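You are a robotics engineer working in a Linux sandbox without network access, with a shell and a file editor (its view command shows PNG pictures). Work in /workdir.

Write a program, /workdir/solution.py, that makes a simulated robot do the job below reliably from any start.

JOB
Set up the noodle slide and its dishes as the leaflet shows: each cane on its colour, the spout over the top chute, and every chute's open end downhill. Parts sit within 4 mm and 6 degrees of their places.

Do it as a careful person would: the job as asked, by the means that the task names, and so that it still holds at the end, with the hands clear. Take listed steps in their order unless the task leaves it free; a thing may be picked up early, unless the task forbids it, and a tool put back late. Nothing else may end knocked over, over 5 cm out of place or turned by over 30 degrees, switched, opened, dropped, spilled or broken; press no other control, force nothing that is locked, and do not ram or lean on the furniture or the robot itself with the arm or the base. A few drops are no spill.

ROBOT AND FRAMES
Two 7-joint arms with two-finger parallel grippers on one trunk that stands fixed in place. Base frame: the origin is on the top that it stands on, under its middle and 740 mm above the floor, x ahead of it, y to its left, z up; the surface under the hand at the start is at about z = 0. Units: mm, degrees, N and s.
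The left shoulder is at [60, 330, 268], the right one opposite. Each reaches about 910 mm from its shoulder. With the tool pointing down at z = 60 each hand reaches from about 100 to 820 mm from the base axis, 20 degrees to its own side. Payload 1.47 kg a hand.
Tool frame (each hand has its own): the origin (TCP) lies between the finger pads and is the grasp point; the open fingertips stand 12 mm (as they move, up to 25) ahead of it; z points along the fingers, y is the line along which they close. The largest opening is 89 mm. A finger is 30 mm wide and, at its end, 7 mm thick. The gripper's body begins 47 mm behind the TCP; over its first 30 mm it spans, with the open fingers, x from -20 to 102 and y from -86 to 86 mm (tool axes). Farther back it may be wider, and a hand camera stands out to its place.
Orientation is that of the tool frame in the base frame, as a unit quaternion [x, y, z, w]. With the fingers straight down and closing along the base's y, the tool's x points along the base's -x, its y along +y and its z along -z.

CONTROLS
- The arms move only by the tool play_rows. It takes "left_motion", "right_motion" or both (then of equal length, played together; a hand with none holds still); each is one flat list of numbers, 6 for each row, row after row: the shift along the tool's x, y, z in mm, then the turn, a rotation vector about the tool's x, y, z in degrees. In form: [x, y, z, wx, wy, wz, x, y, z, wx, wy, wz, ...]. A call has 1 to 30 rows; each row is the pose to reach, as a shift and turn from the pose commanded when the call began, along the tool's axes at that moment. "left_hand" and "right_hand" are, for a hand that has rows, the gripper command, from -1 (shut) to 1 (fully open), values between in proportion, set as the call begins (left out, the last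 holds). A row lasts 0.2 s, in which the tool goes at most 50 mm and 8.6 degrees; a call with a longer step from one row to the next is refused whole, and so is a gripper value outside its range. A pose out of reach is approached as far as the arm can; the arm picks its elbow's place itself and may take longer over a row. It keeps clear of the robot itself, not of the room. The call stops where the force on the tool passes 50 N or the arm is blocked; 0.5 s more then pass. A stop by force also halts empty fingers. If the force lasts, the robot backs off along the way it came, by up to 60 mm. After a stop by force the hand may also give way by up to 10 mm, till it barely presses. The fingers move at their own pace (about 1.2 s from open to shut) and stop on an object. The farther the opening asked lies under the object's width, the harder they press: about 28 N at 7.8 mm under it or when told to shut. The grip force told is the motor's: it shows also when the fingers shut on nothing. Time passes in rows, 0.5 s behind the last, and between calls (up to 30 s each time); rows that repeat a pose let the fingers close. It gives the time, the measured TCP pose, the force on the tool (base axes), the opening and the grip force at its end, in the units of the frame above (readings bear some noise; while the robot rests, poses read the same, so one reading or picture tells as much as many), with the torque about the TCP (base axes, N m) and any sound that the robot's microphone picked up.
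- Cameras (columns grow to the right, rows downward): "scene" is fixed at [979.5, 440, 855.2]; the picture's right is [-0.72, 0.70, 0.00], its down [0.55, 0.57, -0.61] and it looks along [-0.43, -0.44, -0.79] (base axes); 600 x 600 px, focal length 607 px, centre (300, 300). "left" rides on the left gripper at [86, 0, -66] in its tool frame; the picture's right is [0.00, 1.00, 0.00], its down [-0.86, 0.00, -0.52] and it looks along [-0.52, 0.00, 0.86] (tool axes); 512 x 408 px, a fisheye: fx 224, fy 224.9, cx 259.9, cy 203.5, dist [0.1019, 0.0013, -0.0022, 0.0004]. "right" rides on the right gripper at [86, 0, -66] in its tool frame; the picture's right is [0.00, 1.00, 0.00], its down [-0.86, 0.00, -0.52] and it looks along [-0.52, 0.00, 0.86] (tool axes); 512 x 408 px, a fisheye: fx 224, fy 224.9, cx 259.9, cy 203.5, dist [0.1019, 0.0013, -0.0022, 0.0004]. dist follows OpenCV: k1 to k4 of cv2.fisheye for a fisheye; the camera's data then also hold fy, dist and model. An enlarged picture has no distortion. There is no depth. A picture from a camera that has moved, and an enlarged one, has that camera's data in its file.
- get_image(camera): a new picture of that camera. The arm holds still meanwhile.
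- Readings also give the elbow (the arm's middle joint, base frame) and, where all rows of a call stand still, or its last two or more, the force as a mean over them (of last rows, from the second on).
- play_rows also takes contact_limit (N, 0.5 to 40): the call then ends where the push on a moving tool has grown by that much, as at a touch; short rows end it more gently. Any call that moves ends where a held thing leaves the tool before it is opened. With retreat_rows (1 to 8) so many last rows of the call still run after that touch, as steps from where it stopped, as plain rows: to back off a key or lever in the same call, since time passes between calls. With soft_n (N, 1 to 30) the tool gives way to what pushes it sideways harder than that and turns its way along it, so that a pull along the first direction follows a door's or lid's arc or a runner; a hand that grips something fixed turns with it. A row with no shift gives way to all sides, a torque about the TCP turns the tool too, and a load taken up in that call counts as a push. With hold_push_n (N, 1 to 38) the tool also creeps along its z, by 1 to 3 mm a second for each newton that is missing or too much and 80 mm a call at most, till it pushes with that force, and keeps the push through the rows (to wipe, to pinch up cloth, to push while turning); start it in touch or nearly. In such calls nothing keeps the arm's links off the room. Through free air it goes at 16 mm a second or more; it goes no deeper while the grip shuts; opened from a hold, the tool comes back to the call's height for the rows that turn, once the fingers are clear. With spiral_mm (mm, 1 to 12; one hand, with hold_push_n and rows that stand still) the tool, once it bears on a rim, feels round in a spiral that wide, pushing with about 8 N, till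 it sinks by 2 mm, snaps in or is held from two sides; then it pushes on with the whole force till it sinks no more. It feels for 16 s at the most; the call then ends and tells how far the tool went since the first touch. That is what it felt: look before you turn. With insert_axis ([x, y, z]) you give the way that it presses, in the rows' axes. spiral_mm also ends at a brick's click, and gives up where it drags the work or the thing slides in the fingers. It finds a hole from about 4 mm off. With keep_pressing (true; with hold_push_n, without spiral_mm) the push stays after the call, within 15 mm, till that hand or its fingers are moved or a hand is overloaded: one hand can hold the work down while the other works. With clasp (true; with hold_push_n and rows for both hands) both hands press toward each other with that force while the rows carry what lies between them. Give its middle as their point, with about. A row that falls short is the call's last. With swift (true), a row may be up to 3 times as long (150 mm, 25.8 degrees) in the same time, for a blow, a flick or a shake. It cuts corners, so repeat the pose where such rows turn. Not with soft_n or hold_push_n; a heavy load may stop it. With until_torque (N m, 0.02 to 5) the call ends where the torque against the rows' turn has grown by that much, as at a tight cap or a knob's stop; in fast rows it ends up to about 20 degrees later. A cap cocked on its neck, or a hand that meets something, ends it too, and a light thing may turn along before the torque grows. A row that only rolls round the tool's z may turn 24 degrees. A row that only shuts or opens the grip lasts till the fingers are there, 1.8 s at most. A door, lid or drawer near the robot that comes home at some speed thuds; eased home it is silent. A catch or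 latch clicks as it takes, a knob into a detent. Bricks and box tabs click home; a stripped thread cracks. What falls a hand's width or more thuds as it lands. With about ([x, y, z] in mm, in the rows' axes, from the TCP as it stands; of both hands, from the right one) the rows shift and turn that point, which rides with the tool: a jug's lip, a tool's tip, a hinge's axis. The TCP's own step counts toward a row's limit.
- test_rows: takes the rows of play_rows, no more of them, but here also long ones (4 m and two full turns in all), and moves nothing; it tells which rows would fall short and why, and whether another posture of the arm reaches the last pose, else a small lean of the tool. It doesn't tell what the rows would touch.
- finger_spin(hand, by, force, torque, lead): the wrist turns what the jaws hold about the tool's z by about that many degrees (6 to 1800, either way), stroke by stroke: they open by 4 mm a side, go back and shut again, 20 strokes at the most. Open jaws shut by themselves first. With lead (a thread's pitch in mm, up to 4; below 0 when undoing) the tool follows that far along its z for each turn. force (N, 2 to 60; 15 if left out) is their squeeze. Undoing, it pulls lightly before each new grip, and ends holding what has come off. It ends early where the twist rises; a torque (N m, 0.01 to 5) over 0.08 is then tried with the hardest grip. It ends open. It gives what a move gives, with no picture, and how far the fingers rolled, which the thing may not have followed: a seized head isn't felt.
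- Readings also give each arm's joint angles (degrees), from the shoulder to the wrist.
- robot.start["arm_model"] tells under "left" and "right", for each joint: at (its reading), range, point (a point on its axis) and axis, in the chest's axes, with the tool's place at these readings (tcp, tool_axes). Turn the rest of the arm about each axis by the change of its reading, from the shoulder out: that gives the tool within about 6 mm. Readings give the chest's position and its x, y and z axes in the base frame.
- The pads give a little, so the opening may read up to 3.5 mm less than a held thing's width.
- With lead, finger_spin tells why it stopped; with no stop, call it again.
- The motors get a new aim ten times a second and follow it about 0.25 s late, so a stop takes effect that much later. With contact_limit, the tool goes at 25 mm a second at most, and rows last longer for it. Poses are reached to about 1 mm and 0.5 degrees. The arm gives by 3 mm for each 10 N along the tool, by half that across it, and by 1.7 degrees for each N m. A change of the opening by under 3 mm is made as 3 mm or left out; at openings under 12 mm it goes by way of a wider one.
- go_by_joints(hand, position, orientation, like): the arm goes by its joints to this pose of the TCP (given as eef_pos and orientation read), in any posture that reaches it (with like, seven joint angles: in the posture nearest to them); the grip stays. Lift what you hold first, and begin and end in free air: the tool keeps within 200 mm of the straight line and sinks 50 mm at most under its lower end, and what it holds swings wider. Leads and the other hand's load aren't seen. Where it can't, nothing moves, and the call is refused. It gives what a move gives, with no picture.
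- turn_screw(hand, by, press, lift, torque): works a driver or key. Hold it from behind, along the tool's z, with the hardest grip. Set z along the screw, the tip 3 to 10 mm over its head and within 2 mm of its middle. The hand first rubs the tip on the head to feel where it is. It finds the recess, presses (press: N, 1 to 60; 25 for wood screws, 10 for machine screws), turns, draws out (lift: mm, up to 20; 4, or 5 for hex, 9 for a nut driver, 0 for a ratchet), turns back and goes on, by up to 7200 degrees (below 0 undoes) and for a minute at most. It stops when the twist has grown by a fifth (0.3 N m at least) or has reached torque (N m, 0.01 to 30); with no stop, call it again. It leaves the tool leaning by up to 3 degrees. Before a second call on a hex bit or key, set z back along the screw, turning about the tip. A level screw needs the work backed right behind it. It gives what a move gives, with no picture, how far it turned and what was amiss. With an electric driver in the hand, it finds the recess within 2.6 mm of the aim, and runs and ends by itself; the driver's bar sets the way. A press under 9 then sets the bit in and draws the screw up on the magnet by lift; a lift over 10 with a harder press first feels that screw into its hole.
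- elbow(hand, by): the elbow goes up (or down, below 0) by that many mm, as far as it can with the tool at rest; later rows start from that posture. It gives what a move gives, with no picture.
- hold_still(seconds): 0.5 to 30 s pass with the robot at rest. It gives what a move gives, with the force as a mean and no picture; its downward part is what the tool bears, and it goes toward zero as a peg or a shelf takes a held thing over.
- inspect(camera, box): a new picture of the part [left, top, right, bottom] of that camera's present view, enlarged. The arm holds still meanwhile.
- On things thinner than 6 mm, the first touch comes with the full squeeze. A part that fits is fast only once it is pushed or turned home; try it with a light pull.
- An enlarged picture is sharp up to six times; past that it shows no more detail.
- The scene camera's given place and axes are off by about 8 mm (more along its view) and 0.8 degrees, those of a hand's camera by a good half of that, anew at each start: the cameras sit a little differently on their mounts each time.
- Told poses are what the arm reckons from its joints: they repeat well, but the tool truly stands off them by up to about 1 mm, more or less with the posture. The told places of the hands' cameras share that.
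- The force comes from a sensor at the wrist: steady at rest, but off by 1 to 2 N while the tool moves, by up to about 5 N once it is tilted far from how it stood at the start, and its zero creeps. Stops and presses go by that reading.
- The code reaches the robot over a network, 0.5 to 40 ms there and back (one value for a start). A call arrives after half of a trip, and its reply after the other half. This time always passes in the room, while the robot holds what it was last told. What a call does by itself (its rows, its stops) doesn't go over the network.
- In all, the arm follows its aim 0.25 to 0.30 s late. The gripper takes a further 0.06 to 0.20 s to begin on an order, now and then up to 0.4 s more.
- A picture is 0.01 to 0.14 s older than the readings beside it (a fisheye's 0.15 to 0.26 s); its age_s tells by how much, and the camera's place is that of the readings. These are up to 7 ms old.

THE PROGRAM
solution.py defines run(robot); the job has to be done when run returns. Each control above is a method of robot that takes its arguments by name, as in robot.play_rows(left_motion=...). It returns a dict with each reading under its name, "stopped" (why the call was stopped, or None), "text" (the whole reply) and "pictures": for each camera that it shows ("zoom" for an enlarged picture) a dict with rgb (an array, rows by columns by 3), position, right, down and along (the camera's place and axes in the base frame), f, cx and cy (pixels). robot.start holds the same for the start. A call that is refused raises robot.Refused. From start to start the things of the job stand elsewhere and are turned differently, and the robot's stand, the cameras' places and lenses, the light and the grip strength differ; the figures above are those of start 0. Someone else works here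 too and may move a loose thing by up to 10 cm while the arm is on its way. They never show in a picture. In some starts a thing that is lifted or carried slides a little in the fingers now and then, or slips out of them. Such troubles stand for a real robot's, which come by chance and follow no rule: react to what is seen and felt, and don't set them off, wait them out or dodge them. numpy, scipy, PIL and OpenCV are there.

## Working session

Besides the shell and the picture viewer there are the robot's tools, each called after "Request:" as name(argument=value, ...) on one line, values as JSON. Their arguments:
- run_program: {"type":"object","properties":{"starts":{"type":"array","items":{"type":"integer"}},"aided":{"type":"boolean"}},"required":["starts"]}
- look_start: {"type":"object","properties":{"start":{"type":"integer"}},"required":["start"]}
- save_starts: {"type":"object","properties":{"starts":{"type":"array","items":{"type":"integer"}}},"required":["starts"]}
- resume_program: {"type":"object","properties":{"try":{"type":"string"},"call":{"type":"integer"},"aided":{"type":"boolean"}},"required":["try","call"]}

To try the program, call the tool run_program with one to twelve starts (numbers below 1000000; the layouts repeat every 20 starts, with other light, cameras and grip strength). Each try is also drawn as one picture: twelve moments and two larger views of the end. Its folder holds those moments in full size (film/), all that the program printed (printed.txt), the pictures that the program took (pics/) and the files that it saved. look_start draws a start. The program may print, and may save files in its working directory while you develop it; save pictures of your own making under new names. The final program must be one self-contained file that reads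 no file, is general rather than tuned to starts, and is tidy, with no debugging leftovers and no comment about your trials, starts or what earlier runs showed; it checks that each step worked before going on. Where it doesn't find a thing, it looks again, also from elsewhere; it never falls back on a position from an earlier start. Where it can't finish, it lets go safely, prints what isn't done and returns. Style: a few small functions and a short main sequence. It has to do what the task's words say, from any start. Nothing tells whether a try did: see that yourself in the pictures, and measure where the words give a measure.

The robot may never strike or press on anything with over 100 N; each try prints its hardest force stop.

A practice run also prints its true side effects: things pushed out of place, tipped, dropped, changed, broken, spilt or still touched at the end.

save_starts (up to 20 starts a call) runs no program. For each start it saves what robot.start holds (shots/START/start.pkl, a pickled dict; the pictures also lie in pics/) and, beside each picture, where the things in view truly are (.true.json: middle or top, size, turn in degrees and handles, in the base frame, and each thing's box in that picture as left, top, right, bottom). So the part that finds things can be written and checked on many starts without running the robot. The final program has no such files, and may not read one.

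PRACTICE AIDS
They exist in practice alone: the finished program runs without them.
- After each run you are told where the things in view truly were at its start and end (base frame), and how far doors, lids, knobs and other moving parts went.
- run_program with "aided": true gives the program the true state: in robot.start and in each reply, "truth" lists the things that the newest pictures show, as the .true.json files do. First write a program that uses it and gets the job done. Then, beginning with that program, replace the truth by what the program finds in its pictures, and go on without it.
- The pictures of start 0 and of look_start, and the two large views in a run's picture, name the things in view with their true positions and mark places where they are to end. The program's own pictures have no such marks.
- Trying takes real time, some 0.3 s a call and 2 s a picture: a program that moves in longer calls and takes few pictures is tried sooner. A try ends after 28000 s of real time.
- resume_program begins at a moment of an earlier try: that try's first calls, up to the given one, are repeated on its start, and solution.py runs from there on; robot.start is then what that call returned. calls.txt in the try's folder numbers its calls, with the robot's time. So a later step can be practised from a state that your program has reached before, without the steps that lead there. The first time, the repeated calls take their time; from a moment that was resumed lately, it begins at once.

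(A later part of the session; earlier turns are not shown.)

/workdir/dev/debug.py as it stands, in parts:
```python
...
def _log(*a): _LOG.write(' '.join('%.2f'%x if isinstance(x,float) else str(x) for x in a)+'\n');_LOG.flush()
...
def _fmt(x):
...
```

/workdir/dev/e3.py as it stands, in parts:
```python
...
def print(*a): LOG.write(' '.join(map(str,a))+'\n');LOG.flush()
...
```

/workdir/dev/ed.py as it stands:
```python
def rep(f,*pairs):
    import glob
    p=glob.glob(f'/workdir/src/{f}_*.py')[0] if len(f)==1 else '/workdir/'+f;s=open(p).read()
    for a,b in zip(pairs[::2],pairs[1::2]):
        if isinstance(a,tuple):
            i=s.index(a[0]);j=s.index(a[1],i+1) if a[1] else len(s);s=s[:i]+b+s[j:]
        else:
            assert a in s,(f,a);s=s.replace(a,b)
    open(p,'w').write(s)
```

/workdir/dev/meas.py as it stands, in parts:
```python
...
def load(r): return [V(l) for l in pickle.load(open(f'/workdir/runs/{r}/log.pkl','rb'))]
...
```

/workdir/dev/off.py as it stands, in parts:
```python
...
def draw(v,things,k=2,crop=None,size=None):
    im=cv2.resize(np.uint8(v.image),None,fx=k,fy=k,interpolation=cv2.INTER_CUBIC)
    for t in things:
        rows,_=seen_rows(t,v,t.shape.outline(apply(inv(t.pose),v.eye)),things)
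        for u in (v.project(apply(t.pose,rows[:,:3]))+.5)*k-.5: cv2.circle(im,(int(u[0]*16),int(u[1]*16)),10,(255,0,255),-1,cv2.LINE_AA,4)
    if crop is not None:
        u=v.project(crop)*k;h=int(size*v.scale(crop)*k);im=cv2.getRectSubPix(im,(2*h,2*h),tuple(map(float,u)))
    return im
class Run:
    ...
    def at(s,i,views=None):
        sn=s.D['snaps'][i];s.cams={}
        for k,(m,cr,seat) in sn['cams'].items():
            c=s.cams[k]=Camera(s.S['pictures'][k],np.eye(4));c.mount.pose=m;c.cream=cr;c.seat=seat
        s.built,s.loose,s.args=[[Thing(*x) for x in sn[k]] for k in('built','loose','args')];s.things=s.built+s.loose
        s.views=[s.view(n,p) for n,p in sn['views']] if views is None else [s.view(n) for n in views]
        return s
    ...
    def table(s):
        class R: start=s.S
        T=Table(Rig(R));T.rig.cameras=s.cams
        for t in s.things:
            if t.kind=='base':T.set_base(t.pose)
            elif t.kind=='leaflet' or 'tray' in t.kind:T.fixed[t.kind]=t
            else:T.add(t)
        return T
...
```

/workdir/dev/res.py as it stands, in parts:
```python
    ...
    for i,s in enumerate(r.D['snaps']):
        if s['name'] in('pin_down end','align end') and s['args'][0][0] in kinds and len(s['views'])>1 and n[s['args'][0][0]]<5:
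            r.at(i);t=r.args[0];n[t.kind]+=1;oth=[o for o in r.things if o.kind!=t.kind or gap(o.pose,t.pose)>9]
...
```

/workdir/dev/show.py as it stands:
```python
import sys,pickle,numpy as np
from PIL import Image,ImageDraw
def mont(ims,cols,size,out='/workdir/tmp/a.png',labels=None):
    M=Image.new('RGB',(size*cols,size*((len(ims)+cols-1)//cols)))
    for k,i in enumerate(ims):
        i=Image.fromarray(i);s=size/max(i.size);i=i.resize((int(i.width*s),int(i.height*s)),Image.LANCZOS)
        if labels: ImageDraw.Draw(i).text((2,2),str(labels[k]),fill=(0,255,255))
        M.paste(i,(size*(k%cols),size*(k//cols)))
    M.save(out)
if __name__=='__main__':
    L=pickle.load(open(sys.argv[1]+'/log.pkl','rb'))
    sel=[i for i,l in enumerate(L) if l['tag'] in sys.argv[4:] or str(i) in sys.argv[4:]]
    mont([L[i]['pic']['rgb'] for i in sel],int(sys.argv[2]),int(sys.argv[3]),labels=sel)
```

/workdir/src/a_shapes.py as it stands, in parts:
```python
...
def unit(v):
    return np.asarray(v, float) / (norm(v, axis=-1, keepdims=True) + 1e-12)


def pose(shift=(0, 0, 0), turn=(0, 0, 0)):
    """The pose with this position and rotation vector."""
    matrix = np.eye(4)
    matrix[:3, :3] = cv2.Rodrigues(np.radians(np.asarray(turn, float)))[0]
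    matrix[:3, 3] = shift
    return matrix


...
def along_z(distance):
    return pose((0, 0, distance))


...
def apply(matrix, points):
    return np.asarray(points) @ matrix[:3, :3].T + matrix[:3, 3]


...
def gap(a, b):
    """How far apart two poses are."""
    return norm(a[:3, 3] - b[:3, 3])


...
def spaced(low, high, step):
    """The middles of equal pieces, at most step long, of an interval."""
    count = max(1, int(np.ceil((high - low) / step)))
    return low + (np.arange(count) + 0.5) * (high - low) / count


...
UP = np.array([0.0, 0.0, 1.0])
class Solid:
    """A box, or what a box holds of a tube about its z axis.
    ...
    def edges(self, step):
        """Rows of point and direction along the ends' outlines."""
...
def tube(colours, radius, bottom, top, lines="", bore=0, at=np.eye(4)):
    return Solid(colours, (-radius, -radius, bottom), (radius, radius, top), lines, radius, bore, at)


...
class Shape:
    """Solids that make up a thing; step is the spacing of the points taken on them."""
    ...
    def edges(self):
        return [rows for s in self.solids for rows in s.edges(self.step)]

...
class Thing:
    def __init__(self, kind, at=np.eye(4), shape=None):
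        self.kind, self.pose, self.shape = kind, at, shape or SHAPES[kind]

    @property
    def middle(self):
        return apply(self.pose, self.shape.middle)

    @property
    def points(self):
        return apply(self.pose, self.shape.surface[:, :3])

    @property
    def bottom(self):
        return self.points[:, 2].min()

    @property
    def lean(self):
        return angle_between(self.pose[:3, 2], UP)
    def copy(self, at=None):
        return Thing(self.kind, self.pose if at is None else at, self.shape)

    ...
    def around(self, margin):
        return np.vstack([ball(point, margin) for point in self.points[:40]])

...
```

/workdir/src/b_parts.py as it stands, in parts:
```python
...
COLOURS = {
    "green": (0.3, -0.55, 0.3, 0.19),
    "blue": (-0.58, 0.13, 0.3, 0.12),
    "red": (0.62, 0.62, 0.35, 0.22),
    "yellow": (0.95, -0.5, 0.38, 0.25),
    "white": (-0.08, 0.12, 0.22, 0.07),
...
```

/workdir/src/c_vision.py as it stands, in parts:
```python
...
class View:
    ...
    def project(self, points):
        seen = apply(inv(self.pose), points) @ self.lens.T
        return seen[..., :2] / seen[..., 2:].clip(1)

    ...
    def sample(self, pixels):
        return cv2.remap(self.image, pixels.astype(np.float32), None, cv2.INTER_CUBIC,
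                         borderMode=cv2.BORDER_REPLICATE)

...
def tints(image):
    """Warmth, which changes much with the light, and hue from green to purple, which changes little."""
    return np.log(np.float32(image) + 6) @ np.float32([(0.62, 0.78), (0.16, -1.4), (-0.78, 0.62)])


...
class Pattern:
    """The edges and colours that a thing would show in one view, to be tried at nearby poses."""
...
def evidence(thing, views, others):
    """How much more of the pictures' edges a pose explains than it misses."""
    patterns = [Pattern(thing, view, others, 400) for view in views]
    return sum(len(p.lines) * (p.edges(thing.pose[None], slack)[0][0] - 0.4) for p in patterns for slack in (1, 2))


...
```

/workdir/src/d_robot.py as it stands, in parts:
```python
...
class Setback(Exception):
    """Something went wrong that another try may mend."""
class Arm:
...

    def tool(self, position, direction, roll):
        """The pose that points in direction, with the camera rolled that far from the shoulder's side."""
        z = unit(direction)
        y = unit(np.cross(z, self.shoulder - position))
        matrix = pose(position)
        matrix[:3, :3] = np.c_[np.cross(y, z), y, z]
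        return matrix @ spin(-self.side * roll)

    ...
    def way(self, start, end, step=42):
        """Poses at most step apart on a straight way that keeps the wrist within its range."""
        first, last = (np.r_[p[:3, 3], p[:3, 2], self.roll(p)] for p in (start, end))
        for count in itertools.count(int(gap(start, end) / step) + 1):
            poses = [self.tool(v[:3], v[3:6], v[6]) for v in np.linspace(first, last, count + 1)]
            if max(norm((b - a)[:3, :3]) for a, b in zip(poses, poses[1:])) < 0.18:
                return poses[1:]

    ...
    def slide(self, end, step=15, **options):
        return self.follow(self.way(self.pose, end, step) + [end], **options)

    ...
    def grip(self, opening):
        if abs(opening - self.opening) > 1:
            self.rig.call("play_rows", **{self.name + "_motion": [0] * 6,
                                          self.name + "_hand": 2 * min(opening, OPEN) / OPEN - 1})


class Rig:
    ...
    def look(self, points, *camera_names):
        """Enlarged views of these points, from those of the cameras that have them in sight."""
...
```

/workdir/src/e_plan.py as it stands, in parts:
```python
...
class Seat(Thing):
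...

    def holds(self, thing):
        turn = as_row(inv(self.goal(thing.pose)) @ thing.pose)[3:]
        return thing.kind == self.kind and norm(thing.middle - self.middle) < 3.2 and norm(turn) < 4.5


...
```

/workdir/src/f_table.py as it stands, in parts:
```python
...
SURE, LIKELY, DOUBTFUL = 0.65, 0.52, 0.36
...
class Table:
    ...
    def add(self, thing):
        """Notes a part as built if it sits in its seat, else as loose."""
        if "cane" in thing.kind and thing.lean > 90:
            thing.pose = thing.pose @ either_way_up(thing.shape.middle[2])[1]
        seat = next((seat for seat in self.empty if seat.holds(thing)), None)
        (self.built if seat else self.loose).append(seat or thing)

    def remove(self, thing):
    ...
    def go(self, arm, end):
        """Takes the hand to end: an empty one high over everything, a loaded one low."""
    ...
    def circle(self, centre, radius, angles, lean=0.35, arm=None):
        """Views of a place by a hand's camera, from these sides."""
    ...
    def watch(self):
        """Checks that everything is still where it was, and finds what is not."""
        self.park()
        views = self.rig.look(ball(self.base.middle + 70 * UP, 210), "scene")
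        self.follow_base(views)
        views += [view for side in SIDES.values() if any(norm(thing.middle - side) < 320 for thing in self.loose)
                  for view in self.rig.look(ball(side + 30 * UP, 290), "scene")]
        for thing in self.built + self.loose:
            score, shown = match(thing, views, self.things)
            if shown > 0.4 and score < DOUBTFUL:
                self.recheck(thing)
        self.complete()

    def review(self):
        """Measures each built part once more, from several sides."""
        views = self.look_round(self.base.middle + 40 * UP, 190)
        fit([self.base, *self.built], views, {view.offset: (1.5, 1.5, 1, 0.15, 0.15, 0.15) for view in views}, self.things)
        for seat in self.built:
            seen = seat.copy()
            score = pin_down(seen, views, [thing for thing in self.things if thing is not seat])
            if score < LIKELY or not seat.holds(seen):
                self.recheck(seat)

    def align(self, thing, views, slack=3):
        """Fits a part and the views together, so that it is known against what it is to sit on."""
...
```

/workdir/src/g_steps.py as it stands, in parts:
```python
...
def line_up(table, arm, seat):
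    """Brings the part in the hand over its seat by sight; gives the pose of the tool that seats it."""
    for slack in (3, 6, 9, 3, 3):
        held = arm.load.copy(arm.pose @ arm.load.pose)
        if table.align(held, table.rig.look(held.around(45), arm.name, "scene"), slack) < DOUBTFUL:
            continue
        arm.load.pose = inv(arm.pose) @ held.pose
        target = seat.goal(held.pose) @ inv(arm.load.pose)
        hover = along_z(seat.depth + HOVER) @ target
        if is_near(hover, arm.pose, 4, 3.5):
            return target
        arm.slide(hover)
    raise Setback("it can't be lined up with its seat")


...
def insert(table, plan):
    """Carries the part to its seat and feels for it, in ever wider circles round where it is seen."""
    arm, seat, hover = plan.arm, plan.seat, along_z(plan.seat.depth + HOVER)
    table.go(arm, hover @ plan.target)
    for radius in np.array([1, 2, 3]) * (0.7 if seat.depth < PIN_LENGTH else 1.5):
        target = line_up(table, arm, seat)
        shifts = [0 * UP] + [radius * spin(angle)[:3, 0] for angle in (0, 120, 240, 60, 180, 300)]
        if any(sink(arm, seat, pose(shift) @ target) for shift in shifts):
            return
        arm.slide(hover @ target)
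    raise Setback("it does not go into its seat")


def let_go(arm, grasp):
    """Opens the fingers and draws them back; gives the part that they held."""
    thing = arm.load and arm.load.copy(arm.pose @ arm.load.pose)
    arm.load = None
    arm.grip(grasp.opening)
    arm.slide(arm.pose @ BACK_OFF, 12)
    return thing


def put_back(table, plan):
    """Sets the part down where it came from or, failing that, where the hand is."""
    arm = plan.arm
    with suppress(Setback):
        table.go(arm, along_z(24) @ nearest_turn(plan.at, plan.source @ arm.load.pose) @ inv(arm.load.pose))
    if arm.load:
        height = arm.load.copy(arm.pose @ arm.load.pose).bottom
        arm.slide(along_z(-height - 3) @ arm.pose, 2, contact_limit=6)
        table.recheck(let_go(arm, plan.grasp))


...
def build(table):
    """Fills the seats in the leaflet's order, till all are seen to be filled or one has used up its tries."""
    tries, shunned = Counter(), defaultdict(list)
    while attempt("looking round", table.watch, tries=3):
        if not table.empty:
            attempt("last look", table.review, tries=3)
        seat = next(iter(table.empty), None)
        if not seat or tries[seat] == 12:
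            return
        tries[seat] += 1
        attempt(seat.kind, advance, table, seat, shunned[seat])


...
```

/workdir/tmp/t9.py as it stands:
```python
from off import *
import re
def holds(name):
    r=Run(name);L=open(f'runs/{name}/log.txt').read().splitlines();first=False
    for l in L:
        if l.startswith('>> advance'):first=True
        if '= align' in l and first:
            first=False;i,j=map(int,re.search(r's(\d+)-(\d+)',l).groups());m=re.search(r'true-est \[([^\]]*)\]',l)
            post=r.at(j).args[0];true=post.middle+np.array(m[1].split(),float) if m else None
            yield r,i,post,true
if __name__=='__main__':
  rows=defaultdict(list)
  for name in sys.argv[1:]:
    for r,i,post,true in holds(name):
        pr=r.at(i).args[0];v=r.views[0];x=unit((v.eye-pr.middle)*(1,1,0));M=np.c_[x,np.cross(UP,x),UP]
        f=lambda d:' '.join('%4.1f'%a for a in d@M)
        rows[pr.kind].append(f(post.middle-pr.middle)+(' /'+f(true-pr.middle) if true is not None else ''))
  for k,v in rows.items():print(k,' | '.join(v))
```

```bash
cd /workdir && cat > dev/col.py <<'E'
from off import *
col=defaultdict(list)
for name in sys.argv[1:]:
    r=Run(name);n=Counter()
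    for i,s in enumerate(r.D['snaps']):
        if s['name'] in('pin_down end','align end') and len(s['views'])>1:
            r.at(i);t=r.args[0];oth=[o for o in r.things if o.kind!=t.kind or gap(o.pose,t.pose)>9]
            n[t.kind]+=1
            if n[t.kind]>8 or 'cane' not in t.kind and t.kind not in('pot','spout','chute'):continue
            for v in r.views:
                p=Pattern(t,v,oth,300)
                if len(p.patches)<3 or p.edges(t.pose[None],.8)[0][0]<.7:continue
                px=v.sample(v.project(apply(t.pose,p.patches[:,:3]))[None])[0].clip(0)
                for c,x,b in zip(np.int32(p.patches[:,3]),tints(px)-v.camera.cream,px.mean(1)):col[list(COLOURS)[c]].append((*x,b))
ims=[]
for k in('green','red','yellow'):
    a=np.array(col[k]);im=np.full((450,450,3),255,np.uint8);f=lambda x,y:(int(100+x*150),int(225-y*150))
    for x,y,b in a[np.random.permutation(len(a))[:5000]]:cv2.circle(im,f(x,y),1,(0,0,0) if b<20 else (0,0,255) if b<45 else (0,170,0) if b<110 else (255,120,0),-1)
    for kk,c in COLOURS.items():cv2.ellipse(im,f(*c[:2]),(int(c[2]*150*1.58),int(c[3]*150*1.58)),0,0,360,(255,0,255))
    for x in np.arange(-.5,2.1,.5):cv2.putText(im,'%.1f'%x,f(x,-1.45),0,.35,(0,0,0));cv2.putText(im,'%.1f'%(x-.5),f(-.65,x-.5),0,.35,(0,0,0))
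    ims.append(im)
pickle.dump(dict(col),open('tmp/col.pkl','wb'));mont(ims,3,450)
E
./py dev/col.py 013_start{2,4,5,6}
```

```text
(no output)
```

View /workdir/tmp/a.png

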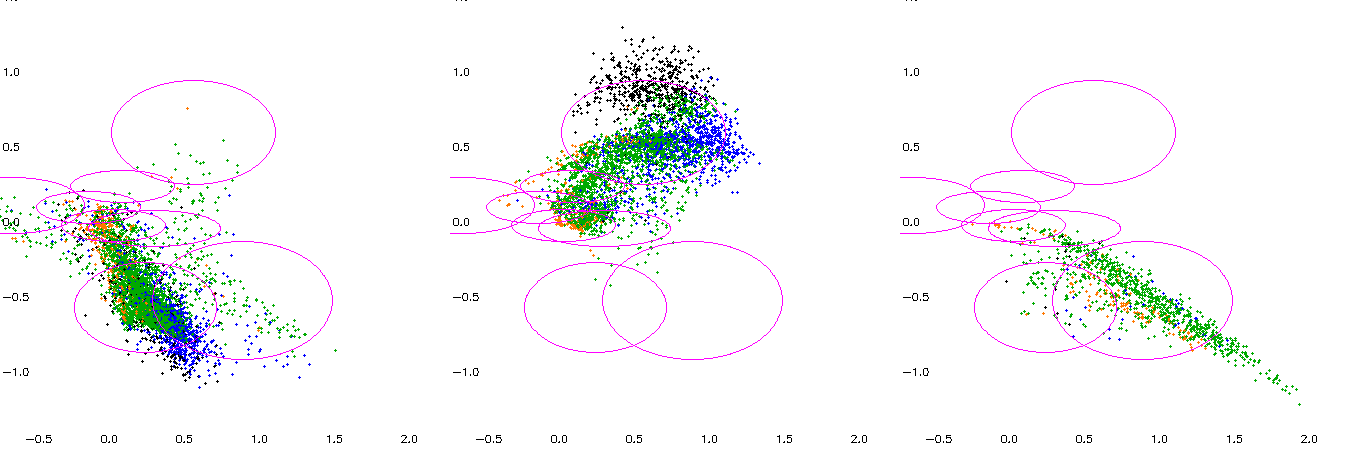

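```bash
cd /workdir && ./py - <<'E'
from ed import rep
rep('b',('# Middle and spread','CANE_LENGTH'),'''# Against the base's cream rings: the middle and the spread of warmth and hue, and how warmth grows with hue.
COLOURS = {
    "green": (0.28, -0.58, 0.25, 0.23, -0.55),
    "blue": (-0.58, 0.13, 0.3, 0.12, 0),
    "red": (0.66, 0.62, 0.37, 0.23, 0),
    "yellow": (1.02, -0.57, 0.27, 0.27, -1.5),
    "white": (-0.08, 0.12, 0.22, 0.07, 0),
    "cream": (0.09, 0.0, 0.22, 0.07, 0),
    "wicker": (0.36, -0.02, 0.28, 0.08, 0),
    "brown": (0.15, 0.26, 0.22, 0.07, 0),
    "any": (0, 0, 9, 9, 0),
}
''',
('def beaker','def pin'),'''def bowl(colour, *radii):
    """A flaring dish, from its radius up to each of four heights."""
    (foot, low), *steps = radii
    walls = [tube(colour, radius, bottom, top, "tbs" * (top == steps[-1][1]), radius - 2.8)
             for (_, bottom), (radius, top) in zip(radii, steps)]
    return Shape([tube(colour, foot, 0, low, "b", foot - 3), tube(colour, foot - 3, 0, 3, "t"), *walls])


def beaker(colour, radius, height):
    """A glazed dish with a bare foot and bevelled edges."""
    bore = radius - 3
    return Shape([tube(colour, bore, 0, 3), tube(f"cream {colour}", radius, 0.7, 7, "bs", bore),
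                  tube(colour, radius, 7, height - 1, "s", bore),
                  tube(colour, radius - 0.6, height - 1, height, "t", bore)], 2)


''',
('    "basin": Shape([*beaker','    "lid"'),'''    "basin": bowl("blue", (36, 6), (42, 11), (45, 14.5), (47.8, 34)),
    "basket": bowl("wicker", (28, 6), (34, 12), (37, 17), (39.8, 44)),
    "cup": beaker("white", 23, 46),
    "pot": beaker("red", 19, 32),
''','tube("green cream", 11.9, length - 1','tube("cream", 11.6, length - 1','tube(colour, 12, low, high, "tbs")','tube(colour, 12.2, low, high, "tbs")')
rep('a','rings = [(self.outer, z, skin) for z in spans[2]]','rings = [(self.outer, z, skin) for z in spaced(self.low[2], self.high[2], step)]')
rep('c',('        tint = tints(self.image)','        return np.uint8(255 / (1'),'''        warmth, hue = np.moveaxis(tints(self.image) - self.camera.cream, -1, 0)
        misfits = [((warmth - w - slope * (hue - h)) / w_spread) ** 2 + ((hue - h) / h_spread) ** 2
                   for w, h, w_spread, h_spread, slope in COLOURS.values()]
''')
E
cat > tmp/t11.py <<'E'
__name__='x';exec(open('tmp/t9.py').read())
rows=defaultdict(list)
for name in sys.argv[2:]:
    for r,i,post,true in holds(name):
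        if post.kind not in sys.argv[1].split(',') or true is None:continue
        T=r.at(i).table();t=r.args[0];v=r.views[0];x=unit((v.eye-t.middle)*(1,1,0));M=np.c_[x,np.cross(UP,x),UP]
        s=T.align(t,r.views);rows[t.kind].append(' '.join('%4.1f'%a for a in (t.middle-true)@M)+' %.2f'%s)
for k,v in rows.items():print(k,' | '.join(v))
E
(./py tmp/t11.py pot,cup 013_start{2,4,5,6} >tmp/o1 & ./py tmp/t11.py "yellow cane,basin,basket" 013_start{2,4,5,6}; wait; cat tmp/o1); ./py - <<'E'
__name__='x';exec(open('tmp/t9.py').read())
ims=[]
for name in ['013_start5']:
    for r,i,post,true in holds(name):
        if post.kind=='chute' and len(ims)<2:
            r.at(i+1);ims+=[draw(v,[post],3) for v in r.views]
mont(ims,2,700)
E
```

```text
basin -0.8 -1.5  0.6 0.75 | -2.1  1.1 -2.5 0.68 |  0.1  0.5  0.5 0.74 |  0.5  0.1  0.4 0.84
basket -0.3 -0.4 -0.2 0.68 | -0.2 -0.1  0.1 0.68 | -0.4  0.5  0.0 0.65 |  0.7 -1.4 -0.2 0.74
yellow cane -0.7 -0.2  0.1 0.75 |  1.2 -0.3  0.0 0.75 |  0.1  0.7 -0.0 0.79 |  0.5 -1.0  0.8 0.84 |  0.8  0.1 -0.5 0.76 | -0.0  0.5 -0.2 0.73 |  0.2 -0.5 -0.6 0.71 |  0.7 -0.1  0.9 0.72
cup -1.5  0.7  0.9 0.81 | -0.0 -0.1 -0.2 0.76 |  0.2 -0.6  0.8 0.77 |  0.1  0.1  0.3 0.74 |  0.1  0.3 -0.3 0.82 |  0.0 -0.1  0.1 0.73 |  0.4 -0.0  0.0 0.89 | -0.5 -0.4  0.1 0.76
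pot -0.2 -0.6  0.0 0.66 |  0.4 -0.4 -0.0 0.71 |  0.2 -0.4  0.4 0.72 |  0.4 -0.9  1.2 0.73 |  0.0  0.3 -0.2 0.71 | -0.4 -1.0  1.3 0.72
```

View /workdir/tmp/a.png

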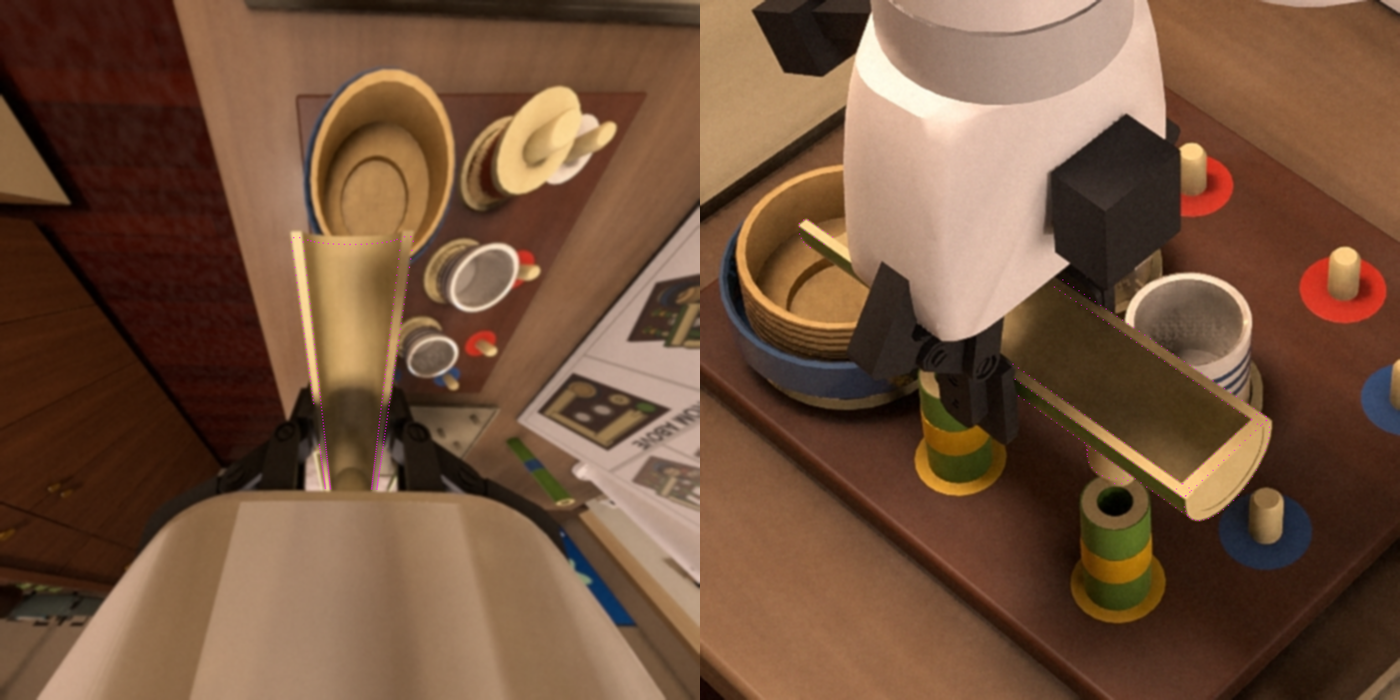

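```bash
cd /workdir && ./py - <<'E'
from ed import rep
rep('b','(-90, -20, 0), (90, -16, 4)','(-90, -20.3, 0), (90, -16.7, 4)','(-90, 16, 0), (90, 20, 4)','(-90, 16.7, 0), (90, 20.3, 4)','"ts", 20, 16, lengthwise','"ts", 20.3, 16.7, lengthwise','Solid("green cream", (0, -20, -90), (20, 20, 90)','Solid("green cream", (0, -20.3, -90), (20.3, 20.3, 90)','Solid("green cream", (0, -20, -90), (20, 20, -86)','Solid("cream", (0, -20, -90), (20, 20, -86)')
E
./py tmp/t11.py chute 013_start{2,4,5,6};./py - <<'E'
__name__='x';exec(open('tmp/t9.py').read())
ims=[]
for name in ['013_start4']:
    for r,i,post,true in holds(name):
        if post.kind in('basin','basket'):
            r.at(i+1);ims+=[draw(v,[post],2,post.middle,70) for v in r.views]
mont(ims,4,400)
E
```

```text
chute  0.7 -0.7 -0.2 0.83 | -1.3  2.5  3.2 0.63 |  0.2  1.0  0.6 0.91 |  1.0  0.6  0.5 0.76 | -0.6  0.4 -0.4 0.74 |  0.2  0.5  0.6 0.80 |  0.9  1.4  1.4 0.74 |  0.8 -1.0 -0.6 0.71 |  1.1  0.5  0.6 0.81 |  0.9 -0.4  1.1 0.75 | -0.0 -0.2  0.8 0.69
```

View /workdir/tmp/a.png

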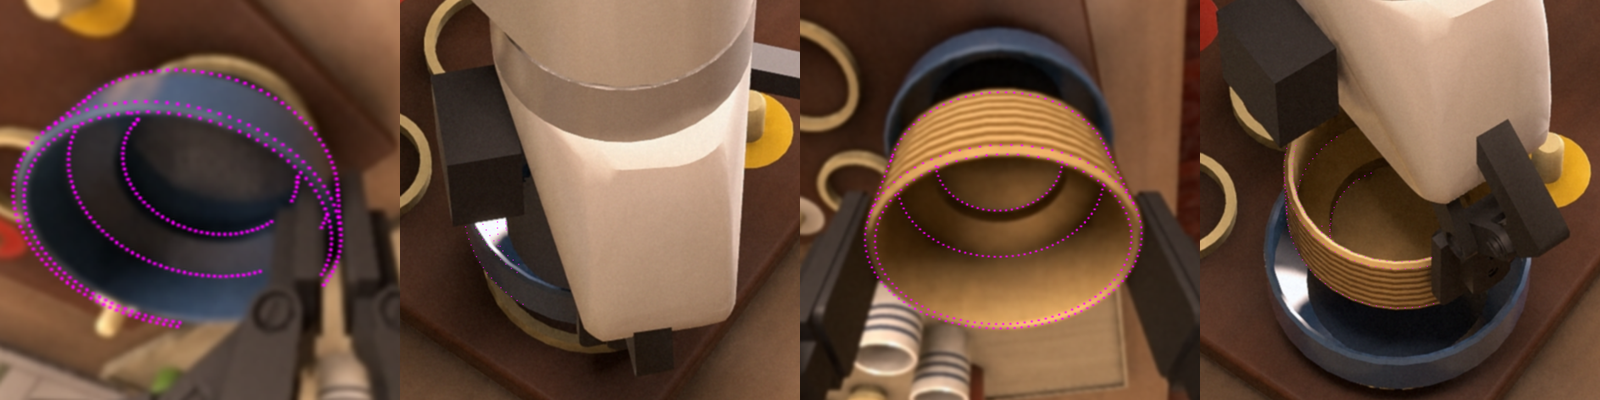

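```bash
cd /workdir && ./py - <<'E'
from ed import rep
rep('b','''    return Shape([tube(colour, foot, 0, low, "b", foot - 3), tube(colour, foot - 3, 0, 3, "t"), *walls])''',
'''    return Shape([tube(colour, foot, 0, low, "b", foot - 3), tube(colour, foot - 3, 0, 3),
                  tube(colour, foot - 2.9, 3, low, "tb", foot - 3), *walls])''')
rep('e','''    def holds(self, thing):''','''    def bears(self, other):
        """Whether the part in the other seat rests on the part in this one."""
        return other.pose[2, 3] > self.pose[2, 3] + 1 and norm((other.pose - self.pose)[:2, 3]) < 45

    def holds(self, thing):''')
rep('f','''    @property
    def missing(self):''','''    @property
    def uppermost(self):
        """The built parts that bear no other; they vouch for those under them, which they hide."""
        return [seat for seat in self.built if not any(map(seat.bears, self.built))]

    @property
    def missing(self):''',
'''        (self.built if seat else self.loose).append(seat or thing)
''','''        if seat:
            self.built += [lower for lower in self.empty if lower.bears(seat)] + [seat]
        else:
            self.loose.append(thing)
''',
'for thing in self.built + self.loose:\n            score','for thing in self.uppermost + self.loose:\n            score',
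'        for seat in self.built:\n            seen','        for seat in self.uppermost:\n            seen',
'Measures each built part once more','Measures the built parts once more')
rep('g','''        held = arm.load.copy(arm.pose @ arm.load.pose)
        if table.align(held, table.rig.look(held.around(45), arm.name, "scene"), slack) < DOUBTFUL:
''','''        views = table.rig.look(arm.held.around(45), arm.name, "scene")
        held = max((arm.load.copy(along_z(-slide) @ arm.held.pose) for slide in range(0, 21, 4)),
                   key=lambda thing: evidence(thing, views, table.things))
        if table.align(held, views, slack) < DOUBTFUL:
''',
'''    table.go(arm, hover @ plan.target)
''','''    table.go(arm, along_z(10) @ hover @ plan.target)
    arm.slide(hover @ plan.target, 3, contact_limit=6)
''',
'''    thing = arm.load and arm.load.copy(arm.pose @ arm.load.pose)
    arm.load = None
''','''    thing, arm.load = arm.held, None
''',
'''        height = arm.load.copy(arm.pose @ arm.load.pose).bottom
        arm.slide(along_z(-height - 3)''','''        arm.slide(along_z(-arm.held.bottom - 3)''',
'tries[seat] == 12','tries[seat] >= 12','tries[seat] += 1\n','tries[seat] += 4 if table.missing[seat.kind] else 1\n')
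rep('d','''    def tool(self, position''','''    @property
    def held(self):
        return self.load and self.load.copy(self.pose @ self.load.pose)

    def tool(self, position''')
open('dev/drop.py','w').write('''

# ---- practice harness: lets parts fall in mid-carry
_tr=Arm.travel
def _travel(self,corners):
    if 'rg' not in _G:_G['rg']=np.random.default_rng(int(abs(sum(self.rig.robot.start['left_eef_pos']))*10)+int(self.rig.robot.start['pictures']['scene']['rgb'].sum()));_G['dropped']=set()
    rg=_G['rg'];k=len(_G['table'].built)
    if self.load and k not in _G['dropped']:
        _G['dropped'].add(k)
        if rg.random()<0.3:
            w=self.way(corners[0],corners[1],10);_tr(self,[corners[0],w[rg.integers(len(w))]]);_log('!! advance DROP',_fmt(self.held))
            self.load=None;self.grip(self.opening+12);self.rig.robot.hold_still(seconds=2);_G['n']+=1
            raise Setback('dropped for practice')
    return _tr(self,corners)
Arm.travel=_travel
''')
E
./py tmp/t11.py basin,basket 013_start{2,4,5,6}; ./lg 013_start5 1 138 | grep -v '^ [0-9]' | sed -E 's/ te .*->/ ->/' | grep -v '>> study\|= study' | cut -c1-100; grep -n "cpu" runs/013_start5/log.txt | awk '{c[$3]+=$NF} END{for(k in c)print k,c[k]}'
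```

```text
basin -0.9 -1.3  0.3 0.75 |  0.2  0.4  0.5 0.72 |  0.8  1.7  0.9 0.75 |  0.3 -0.4  1.5 0.85
basket -0.3 -0.2 -0.3 0.65 | -1.0 -0.4  1.6 0.67 | -0.4  0.3  0.1 0.59 |  0.4 -1.2 -0.4 0.70
>> survey s0 call None 
 = calibrate s1-2 -> None
>> search s3 call 53 v11,v12,v13,v14 [470 -350 0] 290
 + <lid [450.4 -393.9 7 -0.2 0.4 -90.1] te [-0.3 -1.2 -0.8] tilt 0 yaw 90.0> loose
 + <cup [520.3 -226.1 6.7 0 -0 -88.1] te [-0.3 -0.9 -0.7] tilt 0 yaw -117.0> loose
 + <basket [628.8 -391.4 6.2 0.1 0.1 -90.9] te [0.1 -0.6 -0.2] tilt 0 yaw 1.0> loose
 + <basin [663.2 -238.4 7 -0 0.5 -94.3] te [-0.2 -0.7 -0.7] tilt 0 yaw 17.0> loose
 + <cup [506.7 -317 7.2 -0.2 0.3 -91.4] te [-0.6 -1.1 -1.1] tilt 0 yaw -71.0> loose
 + <white cane [441 -228.2 8.7 -0.1 -0.1 -89.7] > loose
 = pin_down s5-6 <pot [544.8 -394.2 6.2 0 -0.5 -87.9] -> 0.68
 + <pot [544.8 -394.2 6.2 0 -0.5 -87.9] te [0.2 -0.7 -0.1] tilt 0 yaw 90.0> loose
 = pin_down s9-10 <spout [300.3 -293.9 20.3 5.3 57 -5.6] > v18,v19,v20,v21,v22 -> 0.74
 + <spout [300.3 -293.9 20.3 5.3 57 -5.6] > loose
>> search s12 call 91 v23,v24,v25,v26 [470 270 0] 290
 = pin_down s14-15 <red cane [428.9 335 4.9 0.2 -0.1 -83.5] -> 0.78
 + <red cane [428.9 335 4.9 0.2 -0.1 -83.5] te [0.8 0.1 1.1] tilt 0 yaw 90.0> loose
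 = pin_down s18-19 <blue cane [313.2 254.1 -0.3 -0.1 -0.1 -89.3] -> 0.80
 + <blue cane [313.2 254.1 -0.3 -0.1 -0.1 -89.3] te [-0.1 0 0.3] tilt 0 yaw 146.0> loose
 = pin_down s22-23 <red cane [476.2 375.5 6.6 -0.2 0.2 -90.8] -> 0.75
 + <red cane [476.2 375.5 6.6 -0.2 0.2 -90.8] te [-1 -0.7 -0.5] tilt 0 yaw 90.0> loose
 = pin_down s26-27 <blue cane [474.7 295.2 5.4 0.1 -0.2 -90.4] -> 0.76
 + <blue cane [474.7 295.2 5.4 0.1 -0.2 -90.4] te [0.3 -0.1 0.6] tilt 0 yaw 90.0> loose
 = pin_down s30-31 <yellow cane [474.4 215 4.2 0.2 -0.2 -87] -> 0.70
 + <yellow cane [474.4 215 4.2 0.2 -0.2 -87] te [0.5 0.1 1.9] tilt 0 yaw 90.0> loose
 = pin_down s34-35 <yellow cane [425.5 204 4.4 0.1 -0.2 -90.4] -> 0.68
 + <yellow cane [425.5 204 4.4 0.1 -0.2 -90.4] te [0.4 0.1 1.6] tilt 0 yaw -152.0> loose
 + <chute [538.4 276.3 6 -0.1 -0.1 90.1] te [0.7 -0.6 1.1] tilt 0 yaw 90.0> loose
 + <chute [606.4 276.1 5.6 -0.2 0 90.1] te [0.7 -0.6 1.4] tilt 0 yaw 90.0> loose
 + <chute [674.6 275.9 5 -0.3 0.2 90.1] te [0.6 -0.5 2.2] tilt 0 yaw 90.0> loose
 = base s37 v45 moved [-0.05, 0.05, -0.0] 0.89
align 48.6
calibrate 8.8
sink 0
pin_down 70.2
988.32 3862.78
plan_move 62.5
study 41.2
```

```bash
cd /workdir && sed -i 's/rg.random()<0.3/rg.random()<0.25/' dev/drop.py && ./build dev/drop.py && python -c "import solution"
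```

```text
1675 solution.py
```

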